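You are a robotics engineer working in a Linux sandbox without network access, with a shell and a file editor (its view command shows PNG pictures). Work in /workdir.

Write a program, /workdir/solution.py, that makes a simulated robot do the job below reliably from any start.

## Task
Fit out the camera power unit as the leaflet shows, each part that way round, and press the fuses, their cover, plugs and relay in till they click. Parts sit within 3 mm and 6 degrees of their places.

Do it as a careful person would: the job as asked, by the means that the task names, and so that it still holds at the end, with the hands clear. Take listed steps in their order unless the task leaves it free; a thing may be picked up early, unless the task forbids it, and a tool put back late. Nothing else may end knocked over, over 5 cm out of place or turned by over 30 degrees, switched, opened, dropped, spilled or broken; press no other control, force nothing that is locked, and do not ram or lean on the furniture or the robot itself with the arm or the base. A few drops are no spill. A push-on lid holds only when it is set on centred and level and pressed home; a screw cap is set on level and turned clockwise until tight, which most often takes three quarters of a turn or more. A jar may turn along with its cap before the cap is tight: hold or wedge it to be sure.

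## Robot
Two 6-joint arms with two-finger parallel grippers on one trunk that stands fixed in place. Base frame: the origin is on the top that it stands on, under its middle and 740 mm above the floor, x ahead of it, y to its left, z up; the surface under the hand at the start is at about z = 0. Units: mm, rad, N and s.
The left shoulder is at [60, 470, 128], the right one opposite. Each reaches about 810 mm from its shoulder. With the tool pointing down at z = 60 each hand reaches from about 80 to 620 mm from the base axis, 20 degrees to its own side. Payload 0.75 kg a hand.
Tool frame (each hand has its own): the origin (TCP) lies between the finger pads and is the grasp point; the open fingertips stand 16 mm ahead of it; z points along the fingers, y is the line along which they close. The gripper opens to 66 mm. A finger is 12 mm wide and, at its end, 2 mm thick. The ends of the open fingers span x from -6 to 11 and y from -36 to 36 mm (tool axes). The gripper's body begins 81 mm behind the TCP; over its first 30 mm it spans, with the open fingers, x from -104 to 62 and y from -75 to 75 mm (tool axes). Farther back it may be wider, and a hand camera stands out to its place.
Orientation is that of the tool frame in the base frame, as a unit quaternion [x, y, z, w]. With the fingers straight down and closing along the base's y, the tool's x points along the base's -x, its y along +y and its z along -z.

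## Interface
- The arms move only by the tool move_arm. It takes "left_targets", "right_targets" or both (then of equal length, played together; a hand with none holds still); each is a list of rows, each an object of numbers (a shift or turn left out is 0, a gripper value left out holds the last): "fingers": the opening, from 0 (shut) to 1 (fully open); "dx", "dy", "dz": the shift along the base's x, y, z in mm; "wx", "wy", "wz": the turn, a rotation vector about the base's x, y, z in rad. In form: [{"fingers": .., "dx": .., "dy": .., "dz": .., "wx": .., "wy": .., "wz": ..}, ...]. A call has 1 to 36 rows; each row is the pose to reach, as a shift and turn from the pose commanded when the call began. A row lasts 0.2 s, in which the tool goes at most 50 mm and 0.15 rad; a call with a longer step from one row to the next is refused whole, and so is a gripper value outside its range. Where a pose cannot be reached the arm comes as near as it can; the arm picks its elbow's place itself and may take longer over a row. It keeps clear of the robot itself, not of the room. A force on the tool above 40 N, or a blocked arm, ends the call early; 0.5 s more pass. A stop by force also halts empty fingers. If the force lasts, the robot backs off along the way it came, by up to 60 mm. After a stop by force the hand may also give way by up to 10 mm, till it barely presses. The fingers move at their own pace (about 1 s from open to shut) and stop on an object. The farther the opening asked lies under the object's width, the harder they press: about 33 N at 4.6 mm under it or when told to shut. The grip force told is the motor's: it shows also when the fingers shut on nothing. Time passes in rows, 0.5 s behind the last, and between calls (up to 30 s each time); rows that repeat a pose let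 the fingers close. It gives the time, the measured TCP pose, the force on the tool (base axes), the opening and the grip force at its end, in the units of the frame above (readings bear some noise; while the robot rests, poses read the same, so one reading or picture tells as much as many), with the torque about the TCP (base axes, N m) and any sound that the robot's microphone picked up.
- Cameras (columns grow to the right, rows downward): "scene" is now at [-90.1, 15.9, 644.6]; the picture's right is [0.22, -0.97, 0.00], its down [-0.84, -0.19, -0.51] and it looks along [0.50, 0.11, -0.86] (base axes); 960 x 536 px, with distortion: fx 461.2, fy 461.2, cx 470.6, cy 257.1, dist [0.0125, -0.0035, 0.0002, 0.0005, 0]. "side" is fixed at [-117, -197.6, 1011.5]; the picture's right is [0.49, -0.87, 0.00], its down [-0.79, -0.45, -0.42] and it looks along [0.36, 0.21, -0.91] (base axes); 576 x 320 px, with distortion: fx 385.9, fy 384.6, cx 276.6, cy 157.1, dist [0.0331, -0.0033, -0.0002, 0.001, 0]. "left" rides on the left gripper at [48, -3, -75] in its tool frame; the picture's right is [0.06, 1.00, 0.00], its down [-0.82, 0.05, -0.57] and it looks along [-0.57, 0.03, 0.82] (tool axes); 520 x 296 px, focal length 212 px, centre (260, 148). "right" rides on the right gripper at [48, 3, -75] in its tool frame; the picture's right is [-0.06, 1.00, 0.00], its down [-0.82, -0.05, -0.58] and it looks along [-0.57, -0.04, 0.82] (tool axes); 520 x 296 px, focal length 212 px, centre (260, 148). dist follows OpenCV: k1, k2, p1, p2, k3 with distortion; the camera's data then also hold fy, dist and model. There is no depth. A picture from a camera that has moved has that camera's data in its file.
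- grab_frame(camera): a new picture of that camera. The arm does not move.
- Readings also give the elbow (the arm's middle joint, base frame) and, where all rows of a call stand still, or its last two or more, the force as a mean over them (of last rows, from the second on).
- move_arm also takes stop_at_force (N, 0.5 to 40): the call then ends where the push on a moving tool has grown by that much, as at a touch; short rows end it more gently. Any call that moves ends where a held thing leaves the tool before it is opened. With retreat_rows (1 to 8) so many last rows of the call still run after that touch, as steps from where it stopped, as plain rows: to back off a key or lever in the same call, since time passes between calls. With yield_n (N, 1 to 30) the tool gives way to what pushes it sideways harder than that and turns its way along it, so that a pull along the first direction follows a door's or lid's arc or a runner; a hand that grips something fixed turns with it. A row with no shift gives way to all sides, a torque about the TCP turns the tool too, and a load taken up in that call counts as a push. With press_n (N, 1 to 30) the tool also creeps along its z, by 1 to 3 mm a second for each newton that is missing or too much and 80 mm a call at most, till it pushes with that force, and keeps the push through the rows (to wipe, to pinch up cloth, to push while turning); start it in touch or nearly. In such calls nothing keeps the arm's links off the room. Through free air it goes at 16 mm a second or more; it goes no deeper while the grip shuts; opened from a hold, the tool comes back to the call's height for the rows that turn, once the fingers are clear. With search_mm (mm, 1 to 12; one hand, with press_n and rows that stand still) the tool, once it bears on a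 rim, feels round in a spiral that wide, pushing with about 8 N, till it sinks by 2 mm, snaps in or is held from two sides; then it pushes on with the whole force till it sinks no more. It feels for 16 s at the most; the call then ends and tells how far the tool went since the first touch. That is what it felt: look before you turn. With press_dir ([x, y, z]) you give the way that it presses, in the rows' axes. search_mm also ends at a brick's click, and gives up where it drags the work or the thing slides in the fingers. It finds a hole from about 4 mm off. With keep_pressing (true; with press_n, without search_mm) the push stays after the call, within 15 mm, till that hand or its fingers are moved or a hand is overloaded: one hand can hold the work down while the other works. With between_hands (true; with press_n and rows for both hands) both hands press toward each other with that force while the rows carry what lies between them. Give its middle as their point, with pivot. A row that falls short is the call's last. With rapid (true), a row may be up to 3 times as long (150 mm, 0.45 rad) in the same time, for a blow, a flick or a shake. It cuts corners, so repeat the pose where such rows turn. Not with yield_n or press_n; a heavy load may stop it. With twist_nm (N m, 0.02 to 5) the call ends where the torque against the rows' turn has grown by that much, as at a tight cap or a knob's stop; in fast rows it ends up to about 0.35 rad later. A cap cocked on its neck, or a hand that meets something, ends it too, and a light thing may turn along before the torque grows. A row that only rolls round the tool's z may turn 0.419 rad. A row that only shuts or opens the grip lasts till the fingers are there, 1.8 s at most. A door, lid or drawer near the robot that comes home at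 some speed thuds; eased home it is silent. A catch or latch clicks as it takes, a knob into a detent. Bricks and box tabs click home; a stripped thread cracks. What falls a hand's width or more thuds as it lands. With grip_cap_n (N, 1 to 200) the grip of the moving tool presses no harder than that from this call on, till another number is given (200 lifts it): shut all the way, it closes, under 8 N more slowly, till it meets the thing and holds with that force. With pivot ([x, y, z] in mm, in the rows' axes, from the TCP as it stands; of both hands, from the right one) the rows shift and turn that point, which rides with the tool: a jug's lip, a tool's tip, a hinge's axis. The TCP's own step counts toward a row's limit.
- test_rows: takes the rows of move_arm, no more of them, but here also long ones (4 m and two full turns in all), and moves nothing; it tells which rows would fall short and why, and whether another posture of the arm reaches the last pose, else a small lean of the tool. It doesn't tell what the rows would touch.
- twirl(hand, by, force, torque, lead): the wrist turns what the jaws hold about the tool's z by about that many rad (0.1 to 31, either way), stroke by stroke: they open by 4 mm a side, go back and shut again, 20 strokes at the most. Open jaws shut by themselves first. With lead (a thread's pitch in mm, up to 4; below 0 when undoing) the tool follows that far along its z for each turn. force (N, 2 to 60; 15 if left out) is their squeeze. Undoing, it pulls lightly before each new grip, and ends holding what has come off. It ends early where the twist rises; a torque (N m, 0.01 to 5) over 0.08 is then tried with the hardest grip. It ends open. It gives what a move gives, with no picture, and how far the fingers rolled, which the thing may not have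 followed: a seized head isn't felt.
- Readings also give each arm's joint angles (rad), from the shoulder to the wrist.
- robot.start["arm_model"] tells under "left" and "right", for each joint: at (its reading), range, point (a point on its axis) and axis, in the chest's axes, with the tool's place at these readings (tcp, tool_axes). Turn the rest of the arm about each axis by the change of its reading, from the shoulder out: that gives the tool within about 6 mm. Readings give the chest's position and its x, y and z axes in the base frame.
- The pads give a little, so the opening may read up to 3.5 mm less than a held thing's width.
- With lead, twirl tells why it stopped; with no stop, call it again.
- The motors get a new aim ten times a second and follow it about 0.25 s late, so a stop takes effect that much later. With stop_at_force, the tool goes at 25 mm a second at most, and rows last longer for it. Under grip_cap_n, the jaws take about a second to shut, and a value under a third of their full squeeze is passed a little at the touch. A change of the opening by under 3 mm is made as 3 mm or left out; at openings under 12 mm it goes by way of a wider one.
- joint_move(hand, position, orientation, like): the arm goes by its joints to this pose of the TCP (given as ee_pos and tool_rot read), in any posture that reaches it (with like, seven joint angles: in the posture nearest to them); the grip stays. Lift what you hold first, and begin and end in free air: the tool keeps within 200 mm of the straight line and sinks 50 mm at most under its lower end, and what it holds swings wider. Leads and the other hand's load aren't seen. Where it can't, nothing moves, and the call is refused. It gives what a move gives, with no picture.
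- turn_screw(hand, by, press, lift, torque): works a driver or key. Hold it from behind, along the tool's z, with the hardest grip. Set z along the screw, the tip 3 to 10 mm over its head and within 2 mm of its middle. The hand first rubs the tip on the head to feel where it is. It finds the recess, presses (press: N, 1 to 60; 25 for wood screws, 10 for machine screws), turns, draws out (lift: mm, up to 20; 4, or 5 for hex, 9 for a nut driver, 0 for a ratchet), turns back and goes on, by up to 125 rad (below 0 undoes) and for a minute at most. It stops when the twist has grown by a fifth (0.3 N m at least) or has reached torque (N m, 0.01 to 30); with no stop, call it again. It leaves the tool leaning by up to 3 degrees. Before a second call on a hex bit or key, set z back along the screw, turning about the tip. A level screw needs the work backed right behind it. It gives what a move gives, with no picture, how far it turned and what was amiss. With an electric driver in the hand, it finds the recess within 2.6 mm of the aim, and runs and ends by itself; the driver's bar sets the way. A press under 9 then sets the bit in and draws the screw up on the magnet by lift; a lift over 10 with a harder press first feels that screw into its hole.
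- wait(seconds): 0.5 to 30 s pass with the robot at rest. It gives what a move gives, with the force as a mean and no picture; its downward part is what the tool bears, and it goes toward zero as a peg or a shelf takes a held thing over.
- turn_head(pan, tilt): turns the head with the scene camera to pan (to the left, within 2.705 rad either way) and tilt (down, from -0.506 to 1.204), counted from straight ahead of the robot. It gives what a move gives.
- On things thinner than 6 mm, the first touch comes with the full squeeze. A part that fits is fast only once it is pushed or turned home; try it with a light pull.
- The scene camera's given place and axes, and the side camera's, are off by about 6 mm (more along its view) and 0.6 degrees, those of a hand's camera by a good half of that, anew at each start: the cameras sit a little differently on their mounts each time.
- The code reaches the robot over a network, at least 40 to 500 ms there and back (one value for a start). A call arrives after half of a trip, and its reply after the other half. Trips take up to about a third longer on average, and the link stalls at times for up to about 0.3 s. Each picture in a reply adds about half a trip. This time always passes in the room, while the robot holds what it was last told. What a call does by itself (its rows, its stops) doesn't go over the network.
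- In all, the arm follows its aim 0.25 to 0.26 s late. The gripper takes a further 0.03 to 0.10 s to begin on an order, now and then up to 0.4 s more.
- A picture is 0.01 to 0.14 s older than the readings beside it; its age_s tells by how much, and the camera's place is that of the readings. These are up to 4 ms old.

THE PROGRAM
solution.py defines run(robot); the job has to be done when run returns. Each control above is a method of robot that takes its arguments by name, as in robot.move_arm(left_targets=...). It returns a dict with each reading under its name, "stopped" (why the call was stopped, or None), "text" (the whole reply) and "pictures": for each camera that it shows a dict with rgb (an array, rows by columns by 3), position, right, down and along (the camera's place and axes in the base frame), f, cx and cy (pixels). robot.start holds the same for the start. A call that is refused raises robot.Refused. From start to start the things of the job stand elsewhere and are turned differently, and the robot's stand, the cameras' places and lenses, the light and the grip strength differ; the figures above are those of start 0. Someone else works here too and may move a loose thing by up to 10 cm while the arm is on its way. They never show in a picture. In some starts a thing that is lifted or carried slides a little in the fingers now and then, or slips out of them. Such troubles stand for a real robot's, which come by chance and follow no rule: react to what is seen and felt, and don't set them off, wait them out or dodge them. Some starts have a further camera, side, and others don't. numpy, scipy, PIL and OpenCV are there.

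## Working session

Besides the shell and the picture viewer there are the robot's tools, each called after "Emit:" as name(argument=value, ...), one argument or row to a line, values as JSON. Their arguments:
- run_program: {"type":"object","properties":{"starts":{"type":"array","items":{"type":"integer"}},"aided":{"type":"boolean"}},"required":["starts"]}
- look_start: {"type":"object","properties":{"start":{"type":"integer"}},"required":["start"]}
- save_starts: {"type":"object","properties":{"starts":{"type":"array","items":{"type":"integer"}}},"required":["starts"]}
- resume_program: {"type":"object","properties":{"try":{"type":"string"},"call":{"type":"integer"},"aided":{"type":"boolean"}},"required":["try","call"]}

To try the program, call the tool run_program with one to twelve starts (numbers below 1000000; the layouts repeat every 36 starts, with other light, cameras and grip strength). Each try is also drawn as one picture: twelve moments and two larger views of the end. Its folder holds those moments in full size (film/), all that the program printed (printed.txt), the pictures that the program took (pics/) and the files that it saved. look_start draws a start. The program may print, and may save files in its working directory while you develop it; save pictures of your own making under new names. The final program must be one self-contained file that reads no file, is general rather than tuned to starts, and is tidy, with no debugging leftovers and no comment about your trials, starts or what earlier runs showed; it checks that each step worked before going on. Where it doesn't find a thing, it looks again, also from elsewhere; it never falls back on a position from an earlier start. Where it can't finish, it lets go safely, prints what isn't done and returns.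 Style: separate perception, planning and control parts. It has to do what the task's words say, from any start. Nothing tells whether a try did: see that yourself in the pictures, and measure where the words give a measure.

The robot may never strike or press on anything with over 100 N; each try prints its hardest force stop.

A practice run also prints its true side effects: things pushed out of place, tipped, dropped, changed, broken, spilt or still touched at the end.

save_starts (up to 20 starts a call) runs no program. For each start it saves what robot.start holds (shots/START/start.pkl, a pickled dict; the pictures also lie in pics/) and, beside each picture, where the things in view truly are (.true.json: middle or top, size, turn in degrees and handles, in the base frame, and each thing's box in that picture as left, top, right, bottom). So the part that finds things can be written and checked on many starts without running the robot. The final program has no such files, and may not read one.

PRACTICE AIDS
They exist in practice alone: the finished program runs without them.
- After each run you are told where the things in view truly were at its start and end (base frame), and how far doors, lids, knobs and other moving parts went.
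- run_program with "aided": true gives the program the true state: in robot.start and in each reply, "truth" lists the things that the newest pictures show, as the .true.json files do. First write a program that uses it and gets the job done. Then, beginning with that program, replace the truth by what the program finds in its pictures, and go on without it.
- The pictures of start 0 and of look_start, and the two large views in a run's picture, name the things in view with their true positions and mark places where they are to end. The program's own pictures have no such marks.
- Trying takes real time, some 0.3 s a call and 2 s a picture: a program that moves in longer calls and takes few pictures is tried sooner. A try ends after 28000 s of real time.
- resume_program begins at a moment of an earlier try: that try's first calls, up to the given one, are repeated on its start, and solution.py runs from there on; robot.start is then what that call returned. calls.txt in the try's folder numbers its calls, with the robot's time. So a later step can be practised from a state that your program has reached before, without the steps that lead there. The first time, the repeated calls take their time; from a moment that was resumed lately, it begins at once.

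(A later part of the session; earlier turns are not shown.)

```bash
cd /workdir && cat src/46_survey.py src/50_planning.py
```

```text
CELL = 2.0
GROUND = np.stack(np.meshgrid(np.arange(-70, 760, CELL), np.arange(-640, 700, CELL), 3.0, indexing="ij"), -1)[:, :, 0]


def blurred(image, millimetres):
    image = np.asarray(image, "f4")
    if millimetres < 16:
        return cv2.GaussianBlur(image, (0, 0), millimetres / CELL)
    small = cv2.resize(image, None, fx=0.25, fy=0.25, interpolation=cv2.INTER_AREA)
    return cv2.resize(cv2.GaussianBlur(small, (0, 0), millimetres / CELL / 4), image.shape[1::-1])


def grown(mask, millimetres):
    """A mask widened, or with a negative width narrowed."""
    disc = cv2.getStructuringElement(cv2.MORPH_ELLIPSE, (2 * round(abs(millimetres) / CELL) + 1,) * 2)
    return (cv2.dilate if millimetres > 0 else cv2.erode)(mask.astype("u1"), disc) > 0


def patches(mask, least_area):
    """The connected pieces of a mask, the largest first."""
    _, labels, stats, _ = cv2.connectedComponentsWithStats(mask.astype("u1"))
    areas = stats[1:, cv2.CC_STAT_AREA] * CELL ** 2
    return [labels == label + 1 for label in np.argsort(-areas) if areas[label] >= least_area]


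def hull(mask):
    return cv2.fillConvexPoly(np.zeros(mask.shape, "u1"), cv2.convexHull(cv2.findNonZero(mask.astype("u1"))), 1) > 0


def tones(colours):
    """Colours as the logarithm of brightness and two chromas that don't change with the light."""
    bright = np.maximum(colours[..., :1], 0) + 3
    return np.concatenate([np.log(bright), colours[..., 1:] / bright], -1)


class Overview:
    """A picture spread out over the table, each cell with its tone relative to the bare table round it."""

    def __init__(self, picture):
        self.picture, self.pixels = picture, picture.project(GROUND)[0]
        self.seen = picture.shows(GROUND, 10)
        tone = tones(blurred(picture.sample(self.pixels), 1.2))
        smooth = blurred(tone, 2.0)
        near = self.seen & (abs(GROUND[..., 0] - 250) < 250) & (abs(GROUND[..., 1]) < 420)
        grey = near & (np.linalg.norm(smooth[..., 1:], axis=2) < 0.25)
        table = np.median(smooth[grey], axis=0) if grey.any() else np.zeros(3)
        for step in range(6):
            self.bare = (self.seen if step else near) & np.all(abs(smooth - table) < (0.25, 0.06, 0.06), axis=2)
            self.bare = grown(grown(self.bare, -4), 4)
            weight = self.bare[..., None]
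            table = np.dstack([(blurred(smooth[..., i] * self.bare, width) + 1e-3 * np.broadcast_to(table, tone.shape)[..., i])
                               / (blurred(weight, width) + 1e-3) for i, width in enumerate((30, 120, 120))])
        self.tone = tone - table

    def covered(self, things):
        """The cells that these things stand on or hide."""
        return self.picture.sample(self.pixels, self.picture.without(things).hidden.astype("f4")) > 0.5

    def coloured(self, colour, spread=0.22):
        """How much each cell is of a colour, from 0 to 1; a grey goes by brightness alone."""
        wanted = tones(OPPONENT @ colour)
        strength, chroma = np.linalg.norm(wanted[1:]), np.linalg.norm(self.tone[..., 1:], axis=2)
        if strength < 0.1:
            return np.clip(-self.tone[..., 0] / 0.7, 0, 1) ** 2 * (chroma < 0.3) * self.seen
        off = np.arccos(np.clip(self.tone[..., 1:] @ wanted[1:] / (strength * chroma + 1e-6), -1, 1))
        return np.exp(-0.5 * (off / spread) ** 2) * np.exp(-2 * np.log(chroma / strength + 1e-6) ** 2) * self.seen

    def seeds(self, kind, allowed, count):
        """The places that stand out most by the colour of a kind of part."""
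        low, high = kind.shape.low[kind.marker], kind.shape.high[kind.marker]
        width = np.median(high - low) / 3.5
        amount = self.coloured(np.linalg.solve(OPPONENT, kind.shape.colours[kind.marker]))
        score = (blurred(amount, width) - 0.9 * blurred(amount, 3 * width)) * allowed
        for _ in range(count):
            cell = np.unravel_index(score.argmax(), score.shape)
            if score[cell] < 0.03:
                break
            yield self.picture.point_at(self.pixels[cell], min(high - low) / 2 if kind.small else (low[2] + high[2]) / 2)
            score[np.linalg.norm(GROUND - GROUND[cell], axis=2) < 0.6 * max(high - low) + 3] = 0


def find_flat(overview, shape, places, degrees, reach):
    """The best (likeness, pose) of a thing that stands level near one of the places."""
    options = [option for place in places for option in
               match_looks(overview.picture, shape, [shift(*place[:2]) @ turn(2, yaw * DEG) for yaw in degrees], reach)]
    score, pose = max(options, key=lambda option: option[0], default=(0.0, None))
    if score < 0.45:
        return None
    return fit_edges([overview.picture], shape, pose, belief([8, 8, 0.05], [1e-4, 1e-4, 0.1]), (5, 4, 3, 2, 2)).pose


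def find_chassis(overview):
    boards = patches(grown(overview.coloured(BOARD_GREEN, 0.3) > 0.3, 4), 6000)
    return find_flat(overview, CHASSIS, [GROUND[board].mean(0) for board in boards[:2]], range(0, 360, 6), 75)


def find_boards(overview):
    """The fuse stand's pose, and the cells of the other wooden boards."""
    wood = grown(grown(overview.coloured(WOOD, 0.16) > 0.45, -2), 2) & (GROUND[..., 0] < 520) & (GROUND[..., 1] < 400)
    boards = [hull(board) for board in patches(grown(grown(wood, 16), -16), 4000)]
    stand = find_flat(overview, STAND, [GROUND[board].mean(0) for board in boards], range(-12, 13, 4), 25)
    others = [board for board in boards if stand is None or np.linalg.norm(GROUND[board].mean(0) - stand[:3, 3]) > 70]
    return stand, np.any(others + [np.zeros(wood.shape, bool)], axis=0)


def find_backdrop(overview):
    """The cells of the walls and of what stands before them."""
    clutter = grown(grown(overview.seen & ~overview.bare, -4), 4)
    rim = ~grown(np.pad(overview.seen[1:-1, 1:-1], 1), -6)
    warm = clutter & (overview.tone[..., 2] > 0.04) & (overview.tone[..., 2] < 0.7) & (abs(overview.tone[..., 1]) < 0.25)
    backdrop = np.any([patch for patch in patches(grown(warm, 4), 8000) if (patch & rim).any()] + [~overview.seen], axis=0)
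    return ~patches(~backdrop, 0)[0]


def spot_parts(overview, kind, allowed, count):
    """Where parts of a kind seem to be: (likeness, pose), the likeliest first."""
    found = []
    for seed in overview.seeds(kind, allowed, count):
        marker = (kind.shape.low[kind.marker] + kind.shape.high[kind.marker]) / 2
        poses = [shift(*(seed - apply(pose, marker))[:2]) @ pose for pose in resting_poses(kind, 20 if kind.small else 8, False)]
        found.append(max(match_looks(overview.picture, kind.shape, poses, 7 if kind.small else 25), key=lambda match: match[0]))
    return sorted(found, key=lambda match: -match[0])


# ======================================================================================
# Planning
# ======================================================================================

FINGER_SECTIONS = np.array([[0.0, -1.4, 8.6, 1.5], [3.0, -2.5, 9.2, 2.0], [35.6, -14.5, 15.3, 17.6],
                            [51.6, -20.0, 22.0, 24.0], [70.6, -27.0, 30.0, 36.0], [96.6, -27.0, 30.0, 42.0]])
TIP_CORNERS = np.array([[-1.4, 0.0, 15.2], [8.6, 0.0, 15.8]])
TIP = TIP_CORNERS.mean(0)


def finger_balls():
    """Balls (x, y, z, radius) that cover a finger, with y counted from its pad."""
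    balls = []
    for back in (0, 3, 6, 9.5, 14, 19, 25, 33, 43, 55, 68, 83):
        low, high, thick = (np.interp(back, FINGER_SECTIONS[:, 0], column) for column in FINGER_SECTIONS.T[1:])
        balls += [(x, y, 15.6 - back, 0.06 * back) for x in np.linspace(low, high, 3) for y in (0, thick)]
    return np.array(balls)


def housing_balls():
    balls = [(0, 0, z, 38) for z in (-135, -165, -200)]
    for low, high in (((-22, -75, -111), (22, 75, -81)), ((-104, -21, -135), (-60, 21, -92)), ((26, -18, -100), (62, 18, -66))):
        axes = [np.linspace(start, end, int((end - start) / 19) + 2) for start, end in zip(low, high)]
        balls += [(*point, 4) for point in np.stack(np.meshgrid(*axes), -1).reshape(-1, 3)]
    return np.array(balls)


FINGER_BALLS, HOUSING_BALLS = finger_balls(), housing_balls()


def hand_balls(gap):
    fingers = FINGER_BALLS + [0, gap / 2, 0, 0]
    return np.vstack([fingers, fingers * [1, -1, 1, 1], HOUSING_BALLS])


def load_balls(shape, grip):
    """Balls that cover a held part, in the tool's frame."""
    axes = [np.linspace(low, high, int((high - low) / 14) + 2) for low, high in shape.bounds.T]
    points = apply(inverse(grip), np.stack(np.meshgrid(*axes), -1).reshape(-1, 3))
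    return np.c_[points, np.ones(len(points))]


def fixtures():
    """The robot's post and the feet of its arms."""
    post = Shape(box(0, 0, 96, 96, 0, 30, BLACK) + box(0, 0, 66, 66, 30, 800, BLACK))
    foot = Shape(box(0, 0, 205, 120, 0, 22, BLACK) + box(0, 0, 120, 205, 0, 22, BLACK) + box(0, 0, 165, 165, 0, 22, BLACK)
                 + box(-30, 0, 180, 110, 22, 85, BLACK))
    return [Thing(post, np.eye(4)), Thing(foot, shift(60, 470)), Thing(foot, shift(60, -470))]


def clearances(things, points, radii):
    """How far each ball keeps off the things, up to 30 mm."""
    least = np.full(len(points), 30.0)
    low, high = points.min(0) - 80, points.max(0) + 80
    for thing in things:
        corners = apply(thing.pose, thing.shape.corners)
        if np.all(corners.max(0) > low) and np.all(corners.min(0) < high):
            local, bounds = apply(inverse(thing.pose), points), thing.shape.bounds
            near = np.flatnonzero(np.maximum(bounds[0] - local, local - bounds[1]).max(1) - radii < 30 + thing.doubt)
            least[near] = np.minimum(least[near], thing.shape.distances(local[near]) - radii[near] - thing.doubt)
    return least


def strain(q):
    """A cost of a posture: it grows toward the joints' limits and a straight wrist or elbow, and is infinite beyond."""
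    if q is None or q[4] < 0.25 or q[2] < 0.5 or np.any(abs(q - JOINT_LIMITS.mean(1)) > np.ptp(JOINT_LIMITS, axis=1) / 2 - 0.05):
        return np.inf
    return 3 * max(0, 0.7 - q[4]) + 2 * max(0, 0.9 - q[2]) + 2 * max(0, q[2] - 2.6) + 2 * max(0, abs(q[5]) - 2.7)


def straight_path(kinematics, start, end, speed):
    """The joint readings along a straight move that starts and ends slowly; None where the arm can't follow."""
    step = step_between(start, end)
    rows = int(1.5 * max(np.linalg.norm(step[:3]), 300 * np.linalg.norm(step[3:])) / speed) + 1
    path = [kinematics.true_joints(moved(start, step * share)) for share in eased(rows)]
    if any(q is None for q in path) or (rows > 1 and abs(np.diff(path, axis=0)).max() > 0.6):
        return None
    return path


class Planner:
    """Finds postures and ways for one arm among the things on the table."""

    def __init__(self, kinematics, things):
        self.kinematics, self.things = kinematics, things

    def clearance(self, path, balls, skip=()):
        """For each posture, how far the arm and these balls on its tool keep off the things, the table and itself."""
        things = [thing for thing in self.things if thing.pose is not None and thing not in skip]
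        points, own = [], []
        for q in path:
            frames = self.kinematics.frames(q)
            shoulder, elbow, wrist = frames[1][:3, 3], frames[2][:3, 3], frames[3][:3, 3]
            hand = apply(self.kinematics.true_pose(q), balls[:, :3])
            bend = apply(frames[1], UPPER_ARM * [0, 0, 1])
            points.append(np.vstack([hand, np.linspace(elbow, wrist, 7), np.linspace(bend, shoulder, 6)[:3]]))
            upper_arm = np.linspace(elbow, shoulder, 8)[2:]
            own.append((np.linalg.norm(hand[:, None] - upper_arm, axis=2).min(1) - balls[:, 3]).min() - 48)
        points, radii = np.vstack(points), np.tile(np.r_[balls[:, 3], 45, np.full(6, 34), 45, 38, 34], len(path))
        least = np.minimum(clearances(things, points, radii), np.where(radii < 0.7, points[:, 2] + 4, points[:, 2] - radii))
        return np.minimum(least.reshape(len(path), -1).min(1), own)

    def posture(self, pose):
        q = self.kinematics.true_joints(pose)
        return q if strain(q) < np.inf else None

    def room_at(self, poses, gap, skip=()):
        """The least clearance of the hand at these poses; minus infinity where one is out of reach."""
        path = [self.posture(pose) for pose in poses]
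        return -np.inf if any(q is None for q in path) else self.clearance(path, hand_balls(gap), skip).min()

    def _swing(self, start, end, speed):
        """From joints to joints, without sinking under the heights at the ends."""
        ends = self.kinematics.true_pose(start), self.kinematics.true_pose(end)
        rows = int(1.5 * max(np.linalg.norm(ends[1][:3, 3] - ends[0][:3, 3]), 300 * abs(end - start).max()) / speed) + 1
        path = []
        for share in eased(rows):
            q = start + (end - start) * share
            pose = self.kinematics.true_pose(q)
            level = self.posture(shift(z=ends[0][2, 3] * (1 - share) + ends[1][2, 3] * share - pose[2, 3]) @ pose)
            path.append(q if level is None or abs(level - q).max() > 0.5 else level)
        return path

    def _ways(self, start, goal, speed):
        ends = self.kinematics.true_pose(start), self.kinematics.true_pose(goal)
        middle = (start + goal) / 2
        vias = [None] + [np.r_[middle[0], shoulder, elbow, 0, 1.5, middle[5]] for shoulder, elbow in ((-0.1, 1.7), (-0.2, 1.3), (0.2, 1.1))]
        for via in vias:
            for height in (0, 50, 70, 90, 115, 150, 200, 260):
                tops = [shift(z=max(0, height - pose[2, 3])) @ pose for pose in ends]
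                up = straight_path(self.kinematics, ends[0], tops[0], 0.7 * speed)
                down = straight_path(self.kinematics, tops[1], ends[1], 0.6 * speed)
                over = self.posture(tops[1])
                if up is not None and down is not None and over is not None:
                    stops = [up[-1], over] if via is None else [up[-1], via, over]
                    yield up + [q for pair in zip(stops, stops[1:]) for q in self._swing(*pair, speed)] + down

    def route(self, start, pose, balls, margin, speed, skip=()):
        """The lowest way to a pose that keeps the margin, but for near its ends; None if there is none."""
        goal = self.posture(pose)
        if goal is None:
            return None
        at_ends = self.clearance([start, goal], balls, skip)
        for path in self._ways(start, goal, speed):
            fine = [q for before, after in zip([start] + path, path) for q in ((before + after) / 2, after)]
            tips = np.array([self.kinematics.true_pose(q)[:3, 3] for q in [start] + fine])
            gone = np.cumsum(np.linalg.norm(np.diff(tips, axis=0), axis=1))
            needed = np.minimum(np.minimum(at_ends[0] + 0.1 * gone, at_ends[1] + 0.1 * (gone[-1] - gone)) - 1.5, margin)
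            if all(np.all(self.clearance(fine[first::4], balls, skip) >= needed[first::4]) for first in range(min(4, len(fine)))):
                return path
        return None

    def views(self, point, distance, tilts=(-10, 0, 15), margin=14.0, skip=()):
        """Poses from which the camera sees a point past the fingers, with their joint readings."""
        mount = self.kinematics.mount
        sight = mount[:3, 3] + mount[:3, :3] @ unit(np.array([0, -0.08, 1.0])) * distance
        things = [thing for thing in self.things if thing.pose is not None and thing not in skip]
        found = []
        for yaw in np.arange(12) * 30 * DEG:
            for tilt in tilts:
                pose = shift(*point) @ turn(2, yaw) @ turn(1, tilt * DEG) @ DOWN @ shift(*-sight)
                q = self.posture(pose)
                if q is not None and self.clearance([q], hand_balls(FULL_GAP))[0] > margin:
                    ray = np.linspace(point, apply(pose, mount[:3, 3]), 16)[1:]
                    found.append(View(pose, q, unit(ray[-1] - point), min(0, clearances(things, ray, np.full(15, 8.0)).min())))
        return found


@dataclass
class View:
    pose: np.ndarray
    q: np.ndarray
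    toward: np.ndarray
    blocked: float


def best_view(views, q, earlier=()):
    """A view with nothing in the way, near the present posture and from another side than the earlier ones."""
    def cost(view):
        alike = max((view.toward @ toward for toward in earlier), default=0.0)
        return strain(view.q) - 0.3 * view.blocked + 0.4 * abs(view.q - q).max() + 12 * max(0, alike - 0.72)
    return min(views, key=cost, default=None)


def spread_views(views, q, count):
    """So many views that differ most in their joints, in an order that keeps the ways short."""
    weights = np.array([3.0, 2.5, 2.5, 1.0, 1.3, 0.6])
    chosen = [min(views, key=lambda view: abs(view.q - q).max())]
    while len(chosen) < min(count, len(views)):
        chosen.append(max(views, key=lambda view: min(np.linalg.norm((view.q - other.q) * weights) for other in chosen)
                          - strain(view.q)))
    order = [chosen.pop(0)]
    while chosen:
        order.append(chosen.pop(int(np.argmin([abs(view.q - order[-1].q).max() for view in chosen]))))
    return order
```

```bash
cd /workdir && cat src/52_grips.py src/60_control.py src/70_job.py
```

```text
@dataclass
class Grip:
    """A way to hold a part: the tool's pose in the part's frame, and the width between the pads."""
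    pose: np.ndarray
    width: float
    depth: float
    cost: float
    fitting: bool


def grips_on(kind, pose):
    """The ways to hold a part that lies like this; with the fitting ones it can be put into its seat."""
    low, high = kind.shape.low[0], kind.shape.high[0]
    centre = (low + high) / 2 if kind.small else kind.shape.centre
    upward = int(abs(pose[2, :3]).argmax())
    up = np.eye(3)[upward] * np.sign(pose[2, upward])
    grips = []
    for across in (axis for axis in range(3) if axis != upward and kind.shape.size[axis] < FULL_GAP - 8):
        width = kind.shape.size[across]
        for closing in (np.eye(3)[across], -np.eye(3)[across]):
            along = np.cross(closing, up)
            length, height = abs(along) @ (high - low), abs(up) @ (high - low)
            frame = make_pose(np.where(closing, kind.shape.centre, centre), np.c_[along, closing, up])
            awkward = 0.0 if across == 1 else 1.0 if across == 0 else 2.0 + 20 / height
            full = min(kind.grip_depth, height - 0.3)
            for depth in (full, 0.65 * full):
                tilts = [(tilt, -0.5 * depth * np.tan(tilt * DEG), up[2] > 0) for tilt in (0, -15, 15, -30, 30, 40)]
                if along[2] < 0:
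                    tilts += [(tilt, max(-length / 2 + 3.5, -length / 2 + 0.35 * depth), True) for tilt in (-50, -44)]
                for tilt, forward, fitting in tilts:
                    tool = turn(1, tilt * DEG) @ DOWN
                    corners = apply(tool, TIP_CORNERS)
                    lowest = corners[corners[:, 2].argmin()]
                    anchor = lowest[0] if tilt < -40 else corners[:, 0].mean()
                    tool = shift(forward - anchor, 0, height / 2 - depth - lowest[2]) @ tool
                    lean = 0.1 * (tilt + 50) if tilt < -40 else abs(tilt) / 25
                    grips.append(Grip(frame @ tool, width, depth, awkward + lean + 2 * (depth < full), fitting))
    return sorted(grips, key=lambda grip: grip.cost)


def opening_for(planner, part, pose, grip):
    """The widest useful opening with which the hand comes down over the part unhindered, and its clearance."""
    tool = pose @ grip.pose
    best = (-np.inf, 0.0)
    for slack in (7.0, 4.0, 2.5):
        gap = min(grip.width + 2 * slack, FULL_GAP)
        room = planner.room_at([tool, shift(z=grip.depth + 8) @ tool], gap, [part])
        best = max(best, (min(room, 1.5), gap))
        if room > 1.5 or room < -6:
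            break
    return best[::-1]


def seats_of(part, chassis):
    return [chassis @ part.seat @ turn(2, 2 * np.pi * way / part.kind.ways_round) for way in range(part.kind.ways_round)]


def best_seat(planner, part, chassis, grip):
    """Which way round a part held like this goes into its seat best, and the cost of that."""
    options = []
    for way, seat in enumerate(seats_of(part, chassis)):
        tool = seat @ grip.pose
        poses = [shift(z=height) @ tool for height in (part.kind.entry, part.kind.rim + 20)]
        room = planner.room_at(poses, min(grip.width + 8, FULL_GAP), [part])
        if room > -0.5:
            options.append((strain(planner.posture(poses[0])) + max(0, 1 - room / 2), way))
    return min(options, default=(np.inf, None))[::-1]


@dataclass
class Move:
    """One handling of a part: into its seat, or, where it has a place, onto the table."""
    side: str
    grip: Grip
    gap: float
    cost: float
    place: np.ndarray = None


def picks(planner, side, part, pose, fitting):
    """The moves that can begin on a part at this pose, about the cheapest first."""
    for grip in grips_on(part.kind, pose):
        q = planner.posture(pose @ grip.pose)
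        if q is not None and (grip.fitting or not fitting):
            gap, room = opening_for(planner, part, pose, grip)
            if room > -2.5:
                yield Move(side, grip, gap, grip.cost + strain(q) + 2 * (1.5 - room) + max(0, 14 + grip.width - gap) / 8)


def fitting_move(planner, part, pose, chassis):
    """The best way for the left hand to take the part from this pose straight into its seat."""
    best = None
    for move in picks(planner, "left", part, pose, True):
        if best is not None and move.grip.cost >= best.cost:
            break
        move.cost += best_seat(planner, part, chassis, move.grip)[1]
        if move.cost < (np.inf if best is None else best.cost):
            best = move
    return best


def free_spots(things, part, chassis):
    """Places on the table with room round them, those near the chassis and between the arms first."""
    things = [thing for thing in things if thing.pose is not None and thing is not part]
    spots = np.mgrid[120:441:20, -220:421:20, 5:6].reshape(3, -1).T.astype(float)
    reach = np.linalg.norm(part.shape.size) / 2
    spots = spots[clearances(things, spots, np.full(len(spots), reach)) > 18]
    return spots[np.argsort(np.linalg.norm(spots - (chassis[:3, 3] + [-60, -90, 0]), axis=1))] * [1, 1, 0]


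def staging_move(planners, part, chassis):
    """A move that lays the part down where the left hand can take it for its seat, or at least can take it."""
    moves = [move for side, planner in planners.items() for move in picks(planner, side, part, part.pose, False)]
    moves = sorted((move for move in moves if move.grip.cost < 8), key=lambda move: move.cost)[:6]
    upward = int(abs(part.pose[2, :3]).argmax())
    up = np.eye(3)[upward] * np.sign(part.pose[2, upward])
    flat = resting(part.shape, make_pose(rotation=Rotation.align_vectors([[0, 0, 1]], [up])[0].as_matrix()))
    spots, left = free_spots(planners["left"].things, part, chassis), planners["left"]
    for final in (True, False):
        best, found = None, 0
        for rank, spot in enumerate(spots):
            for yaw in np.arange(12) * 30 * DEG:
                place = shift(*spot) @ turn(2, yaw) @ flat
                able = [move for move in moves if (final or move.side == "right")
                        and planners[move.side].posture(place @ move.grip.pose) is not None]
                if not able:
                    continue
                onward = fitting_move(left, part, place, chassis) if final else next(picks(left, "left", part, place, False), None)
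                for move in able if onward else ():
                    planner = planners[move.side]
                    cost = move.cost + onward.cost + strain(planner.posture(place @ move.grip.pose)) + 0.01 * rank
                    if (best is None or cost < best.cost) and opening_for(planner, part, place, move.grip)[1] >= 1.5:
                        best, found = Move(move.side, move.grip, move.gap, cost, place), found + 1
            if best is not None and best.cost - moves[0].cost < 1.0 + 0.05 * rank:
                break
        if best is not None:
            return best
    return None


# ======================================================================================
# Control
# ======================================================================================

STIFFNESS = np.array([147.0, 240.0, 290.0, 72.0, 105.0, 9.0])


class Friction:
    """Each joint trails its command: it rests `sag` past it, less `play` in the way that it last moved."""

    DRIFT = np.array([0.0015, 0.006, 0.004, 0.003, 0.003, 0.002])
    NOISE = np.array([0.001, 0.0015, 0.0018, 0.003, 0.0025, 0.003])

    def __init__(self):
        self.state = np.c_[np.zeros(6), [0.003, 0.018, 0.008, 0.004, 0.005, 0.004]]
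        self.doubt = np.array([np.diag([size, size / 2]) ** 2 for size in self.DRIFT])

    @property
    def play(self):
        return self.state[:, 1]

    def sag(self, q):
        usual = np.array([0, -0.005, 0.006, 0, 0.001, 0]) + [0, 0.0032, 0, 0.022, 0.005, 0] * Kinematics.weight_torques(q)
        return usual + self.state[:, 0]

    def command(self, q, ways):
        return q - self.sag(q) + ways * self.play

    def forget(self, amount):
        self.doubt += np.array([np.diag([size, size / 5]) ** 2 for size in self.DRIFT * min(amount + 0.25, 1.5)])

    def learn(self, q, command, ways):
        misses = np.clip(command - self.command(q, ways), -0.03, 0.03)
        for joint in np.flatnonzero(ways):
            slope = np.array([1.0, -ways[joint]])
            gain = self.doubt[joint] @ slope / (slope @ self.doubt[joint] @ slope + self.NOISE[joint] ** 2)
            self.state[joint] -= gain * misses[joint]
            self.doubt[joint] -= np.outer(gain, slope @ self.doubt[joint])
        self.state[:, 1] = np.clip(self.play, 0.001, 0.03)


class Arm:
    """Moves one arm by its true pose, with the joints' friction made up for."""

    def __init__(self, robot, side):
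        self.robot, self.side = robot, side
        self.kinematics, self.friction = Kinematics(side), Friction()
        self.note(robot.start)
        self.aim, self.heard = self.read_pose, ""

    def note(self, reply):
        trace_text(reply)  #dev
        self.reply = reply
        self.read_pose = make_pose(reply[f"{self.side}_ee_pos"], Rotation.from_quat(reply[f"{self.side}_tool_rot"]).as_matrix())
        self.q = self.kinematics.read_joints(self.read_pose)
        self.gap = reply[f"{self.side}_finger_gap"]
        self.force = np.array(reply[f"{self.side}_wrist_force"])

    @property
    def pose(self):
        return self.kinematics.true_pose(self.q)

    def look(self):
        """A picture from the hand, placed where the camera truly is."""
        picture = Picture.develop(self.robot.grab_frame(camera=self.side)["pictures"][self.side])
        self.q = self.kinematics.read_joints(picture.pose @ inverse(self.kinematics.read_mount))
        picture.pose = self.pose @ self.kinematics.mount
        picture.hidden = finger_mask(picture, self.kinematics.mount, self.gap)
        return picture

    def settle(self):
        """Gives the arm an absolute aim in free air, so that the aim is known again."""
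        self.aim = self.kinematics.read_pose(self.friction.command(self.q, 0))
        self.note(self.robot.joint_move(hand=self.side, position=self.aim[:3, 3].tolist(),
                                        orientation=Rotation.from_matrix(self.aim[:3, :3]).as_quat().tolist()))

    def send(self, poses, gap=None, **options):
        """Plays aims as rows; False where the arm was stopped or fell short."""
        aims = [self.aim]
        for pose in poses:
            start, step = aims[-1], step_between(aims[-1], pose)
            parts = int(max(np.linalg.norm(step[:3]) / 48, np.linalg.norm(step[3:]) / 0.145)) + 1
            aims += [moved(start, step * (part + 1) / parts) for part in range(parts)]
        aims = aims[1:]
        while aims:
            rows = []
            while aims and len(rows) < 36 and np.linalg.norm((step := step_between(self.aim, aims[0]))[3:]) < 2.8:
                last = aims.pop(0)
                rows.append(dict(zip(("dx", "dy", "dz", "wx", "wy", "wz"), step.round(5).tolist())))
                if gap is not None:
                    rows[-1]["fingers"] = float(np.clip(gap / FULL_GAP, 0, 1))
            self.note(self.robot.move_arm(**{f"{self.side}_targets": rows}, **options))
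            self.aim, self.heard = last, self.reply["text"]
            if self.reply["stopped"] or "out of reach" in self.heard:
                trace("STOP", self.side, self.reply["stopped"])  #dev
                self.aim = self.read_pose
                return False
        return True

    def follow(self, path, gap=None, free=True):
        """Goes through the joint readings, a row each; a move through free air tells more about the friction."""
        anchor, ways, commands = self.q.copy(), np.zeros(6), []
        for q in path:
            moving = abs(q - anchor) > 0.001
            ways[moving], anchor[moving] = np.sign(q - anchor)[moving], q[moving]
            commands.append(self.friction.command(q, ways))
        self.friction.forget(abs(path[-1] - self.q).max())
        done = self.send([self.kinematics.read_pose(command) for command in commands + commands[-1:]], gap)
        if done and free:
            self.friction.learn(self.q, commands[-1], ways)
        return done

    def move(self, goal, speed=12.0, **options):
        """A short straight move; speed is per row."""
        path = straight_path(self.kinematics, self.pose, goal, speed)
        return path is not None and self.follow(path, **options)

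    def pushing(self, q, force, point):
        """The aim with which the arm, standing at q, puts a force on what a point of its tool touches."""
        lever = self.kinematics.read_pose(q)[:3, :3] @ point
        torques = self.kinematics.jacobian(q).T @ np.r_[force, np.cross(lever, force)] / 1000
        return self.kinematics.read_pose(self.friction.command(q, np.clip(torques / 0.5, -1, 1)) + torques / STIFFNESS)

    def set_gap(self, gap, **options):
        return self.send([self.aim], gap, **options)


# ======================================================================================
# The job
# ======================================================================================

class Trouble(Exception):
    """A step that did not work out."""


class Cell:
    """The two arms and what is known of the table."""

    def __init__(self, robot):
        self.robot = robot
        self.arms = {side: Arm(robot, side) for side in ("left", "right")}
        self.parts = parts_in_order()
        self.chassis = Thing(CHASSIS)
        self.things = fixtures() + [self.chassis] + self.parts
        self.planners = {side: Planner(arm.kinematics, self.things) for side, arm in self.arms.items()}
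        self.calibrated, self.parked = set(), set()

    def travel(self, side, pose, gap=None, part=None, grip=None, speed=34.0):
        arm = self.arms[side]
        other = "right" if side == "left" else "left"
        if other not in self.parked:
            self.park(other)
        self.parked.discard(side)
        self._go(arm, pose, gap, part, grip, speed)

    def _go(self, arm, pose, gap=None, part=None, grip=None, speed=34.0):
        balls = hand_balls(max(arm.gap, gap or 0))
        if part is not None:
            balls = np.vstack([balls, load_balls(part.shape, grip)])
        margin = 12.0 if arm.side in self.calibrated else 28.0
        path = self.planners[arm.side].route(arm.q, pose, balls, margin, speed, [part])
        if path is None:
            raise Trouble("no free way for the arm")
        if not arm.follow(path, gap):
            raise Trouble("the arm was stopped on its way")

    def park(self, side):
        self._go(self.arms[side], shift(300, 470 if side == "left" else -470, 250) @ DOWN, FULL_GAP)
        self.parked.add(side)

    def calibrate(self, side):
        arm, planner = self.arms[side], self.planners[side]
        targets = apply(self.chassis.pose, [[-40, 60, 15], [-40, -60, 15], [30, 0, 15]])
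        views = [view for target in targets for distance in (165, 230) for view in planner.views(target, distance, (-25, 0, 25, 45), 24)
                 if view.blocked > -4]
        shots = []
        for view in spread_views(views, arm.q, 10):
            self.travel(side, view.pose, FULL_GAP)
            picture = arm.look()
            shots.append((arm.q, picture))
        found = calibrate(arm.kinematics, shots, arm.gap, self.chassis.pose)
        for q, picture in shots: keep("cal " + side, picture, [("chassis", found)], q=q)  #dev
        if found is None:
            raise Trouble("the hand's camera does not find the chassis")
        trace("calibrated", side, step_between(self.chassis.pose, found), arm.kinematics.errors[:10] * 1e3)  #dev
        if side == "left":
            self.chassis.pose = found
        self.calibrated.add(side)

    def locate(self, side, part):
        arm, planner = self.arms[side], self.planners[side]
        if side not in self.calibrated:
            self.calibrate(side)
        pictures, earlier = [], []
        for distance in (150, 140) if part.kind.small else (215, 200):
            centre = apply(part.pose, part.shape.centre)
            views = planner.views(centre, distance, skip=[part]) + planner.views(centre, distance + 35, skip=[part])
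            view = best_view(views, arm.q, earlier)
            self.travel(side, view.pose, FULL_GAP)
            pictures.append(arm.look())
            earlier.append(view.toward)
        options = recognise(pictures, part.kind, centre, 22)
        score, fit = options[0]
        trace("located", part.kind.name, side, [round(s, 2) for s, _ in options], fit.share, fit.count, apply(fit.pose, part.shape.centre), fit.pose[2, :3], "was", centre)  #dev
        for picture in pictures: keep("look " + part.kind.name, picture, [(part.kind.name, fit.pose)])  #dev
        part.pose, part.doubt = fit.pose, 0.0
        return pictures

    def pick(self, part, move):
        arm, grip = self.arms[move.side], move.grip
        trace("pick", part.kind.name, move.side, "cost", move.cost, "gap", move.gap, "depth", grip.depth, (part.pose @ grip.pose)[:3, 2])  #dev
        self.travel(move.side, shift(z=grip.depth + 14) @ part.pose @ grip.pose, move.gap)
        picture = arm.look()
        fit = fit_edges([picture], part.shape, part.pose, belief([2, 2, 0.7], [0.01, 0.01, 0.02]), (5, 4, 3, 2, 2))
        trace("  above", fit.share, fit.count, step_between(part.pose, fit.pose) * [1, 1, 1, 57, 57, 57], likeness(picture, part.shape, fit.pose))  #dev
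        keep("above " + part.kind.name, picture, [(part.kind.name, fit.pose)])  #dev
        part.pose = fit.pose
        goal = part.pose @ grip.pose
        for height in (grip.depth + 3, 2.5, 0):
            arm.move(shift(z=height) @ goal, 6, free=height > 0)
        trace("  down", step_between(goal, arm.pose) * [1, 1, 1, 57, 57, 57], arm.force)  #dev
        picture = arm.look()
        keep("down " + part.kind.name, picture, [(part.kind.name, part.pose)])  #dev
        held = inverse(part.pose) @ arm.pose
        arm.set_gap(0)
        trace("  shut", arm.gap, arm.reply[move.side + "_finger_force"], step_between(goal, arm.pose) * [1, 1, 1, 57, 57, 57])  #dev
        held = held @ shift(y=(inverse(held) @ grip.pose)[1, 3])
        held[:3, :3] = (grip.pose @ turn(1, step_between(np.eye(4), inverse(grip.pose) @ held)[4]))[:3, :3]
        arm.move(shift(z=22) @ goal, 6)
        self.regard(arm, part, held, arm.look())
        return held

    def regard(self, arm, part, held, picture):
        fit = fit_held(picture, arm.pose, part.shape, held)
        now = inverse(fit.pose) @ arm.pose
        trace("  held", arm.gap, fit.share, fit.count, step_between(inverse(held), inverse(now)) * [1, 1, 1, 57, 57, 57])  #dev
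        keep("held " + part.kind.name, picture, [(part.kind.name, fit.pose)], tool=arm.pose, gap=arm.gap)  #dev
        part.pose = fit.pose
        return now

    def put(self, part, move, held):
        arm = self.arms[move.side]
        goal = move.place @ held
        self.travel(move.side, shift(z=10) @ goal, None, part, held, 24)
        for height in (3, -0.5):
            arm.move(shift(z=height) @ goal, 5, free=height > 0)
        arm.set_gap(move.grip.width + 12)
        arm.move(shift(z=move.grip.depth + 15) @ goal, 8)
        part.pose = move.place

    def sight_chassis(self, picture):
        hidden = [part for part in self.parts if part.pose is not None]
        fit = fit_edges([picture.without(hidden)], CHASSIS, self.chassis.pose, belief(4, 0.01), (6, 4, 3, 2, 2))
        trace("  chassis", fit.share, fit.count, step_between(self.chassis.pose, fit.pose) * [1, 1, 1, 57, 57, 57])  #dev
        return fit.pose

    def insert(self, part, move, held):
        arm, kind = self.arms["left"], part.kind
        way, _ = best_seat(self.planners["left"], part, self.chassis.pose, move.grip)
        seat = seats_of(part, np.eye(4))[way]
        self.travel("left", shift(z=kind.rim + (8 if kind.small else 16)) @ self.chassis.pose @ seat @ held, None, part, held, 24)

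        def where():
            nonlocal held
            picture = arm.look()
            held = self.regard(arm, part, held, picture)
            target = self.sight_chassis(picture) @ seat
            trace("  off seat", step_between(target, arm.pose @ inverse(held)) * [1, 1, 1, 57, 57, 57], arm.force)  #dev
            return target

        target = where()
        for height in (kind.rim + 4, kind.rim + 1.5):
            arm.move(shift(z=height) @ target @ held, 4)
        target = where()
        for height in np.arange(kind.rim - 2, kind.entry - 3.1, -2.5):
            arm.move(shift(z=height) @ target @ held, 3, free=False)
            trace("  step", height, step_between(target, arm.pose @ inverse(held)) * [1, 1, 1, 57, 57, 57], arm.force)  #dev
        target = where()
        if step_between(target, arm.pose @ inverse(held))[2] > kind.entry + 1.5:
            arm.send([arm.aim] * 2, press_n=8, search_mm=3, press_dir=[0, 0, -1])
            target = where()
            arm.aim = arm.read_pose
        arm.set_gap(min(FULL_GAP, move.grip.width + 9))
        arm.move(shift(z=move.grip.depth + 18) @ arm.pose, 6, free=False)
        arm.settle()
        self.inspect(arm, part, seat)
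        part.seated = True
        if kind.click_force:
            self.press(part, seat)

    def inspect(self, arm, part, seat):
        picture = arm.look()
        target = self.sight_chassis(picture) @ seat
        fit = fit_edges([picture], part.shape, part.pose, belief([1, 1, 4], 0.03), (4, 3, 2, 2), cluttered=True)
        trace("  inspect", fit.share, fit.count, step_between(target, fit.pose) * [1, 1, 1, 57, 57, 57])  #dev
        keep("inspect " + part.kind.name, picture, [(part.kind.name, fit.pose), ("chassis", target @ inverse(seat))])  #dev
        part.pose = fit.pose
        return target

    def press(self, part, seat):
        arm, planner = self.arms["left"], self.planners["left"]
        top = shift(z=part.shape.size[2])
        lengthwise = turn(2, np.pi / 2) if part.kind.small else np.eye(4)
        tools = [top @ lengthwise @ turn(2, yaw) @ DOWN @ shift(*-TIP) for yaw in (0, np.pi)]
        tool = min(tools, key=lambda tool: strain(planner.posture(self.chassis.pose @ seat @ tool))
                   + 0.2 * abs(planner.kinematics.true_joints(self.chassis.pose @ seat @ tool) - arm.q).max())
        self.travel("left", shift(z=20) @ self.chassis.pose @ seat @ tool, FULL_GAP)
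        target = self.inspect(arm, part, seat)
        arm.set_gap(0)
        above = step_between(target, part.pose)[2]
        for height in (above + 6, above + 2, above - 0.5):
            arm.move(shift(z=height) @ target @ tool, 4, free=height > above)
        before = arm.pose
        arm.send([arm.aim] * 5, press_n=part.kind.click_force, press_dir=[0, 0, -1])
        trace("  pressed", step_between(before, arm.pose) * [1, 1, 1, 57, 57, 57], arm.force, arm.reply["clock"])  #dev
        picture = arm.look()
        seen = self.sight_chassis(picture) @ seat
        trace("  tip off", step_between(seen @ tool, arm.pose) * [1, 1, 1, 57, 57, 57])  #dev
        keep("pressed " + part.kind.name, picture, [("chassis", seen @ inverse(seat))])  #dev
        arm.aim = arm.read_pose
        arm.move(shift(z=20) @ target @ tool, 6, free=False)
        arm.settle()
        arm.set_gap(FULL_GAP)
        self.inspect(arm, part, seat)

    def plan(self, part):
        move = fitting_move(self.planners["left"], part, part.pose, self.chassis.pose)
        if move is None or move.cost > 3:
            move = staging_move(self.planners, part, self.chassis.pose) or move
        if move is None:
            raise Trouble("no way to take it")
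        return move

    def fit(self, part):
        for _ in range(4):
            self.locate(self.plan(part).side, part)
            move = self.plan(part)
            held = self.pick(part, move)
            if move.place is None:
                return self.insert(part, move, held)
            self.put(part, move, held)
```

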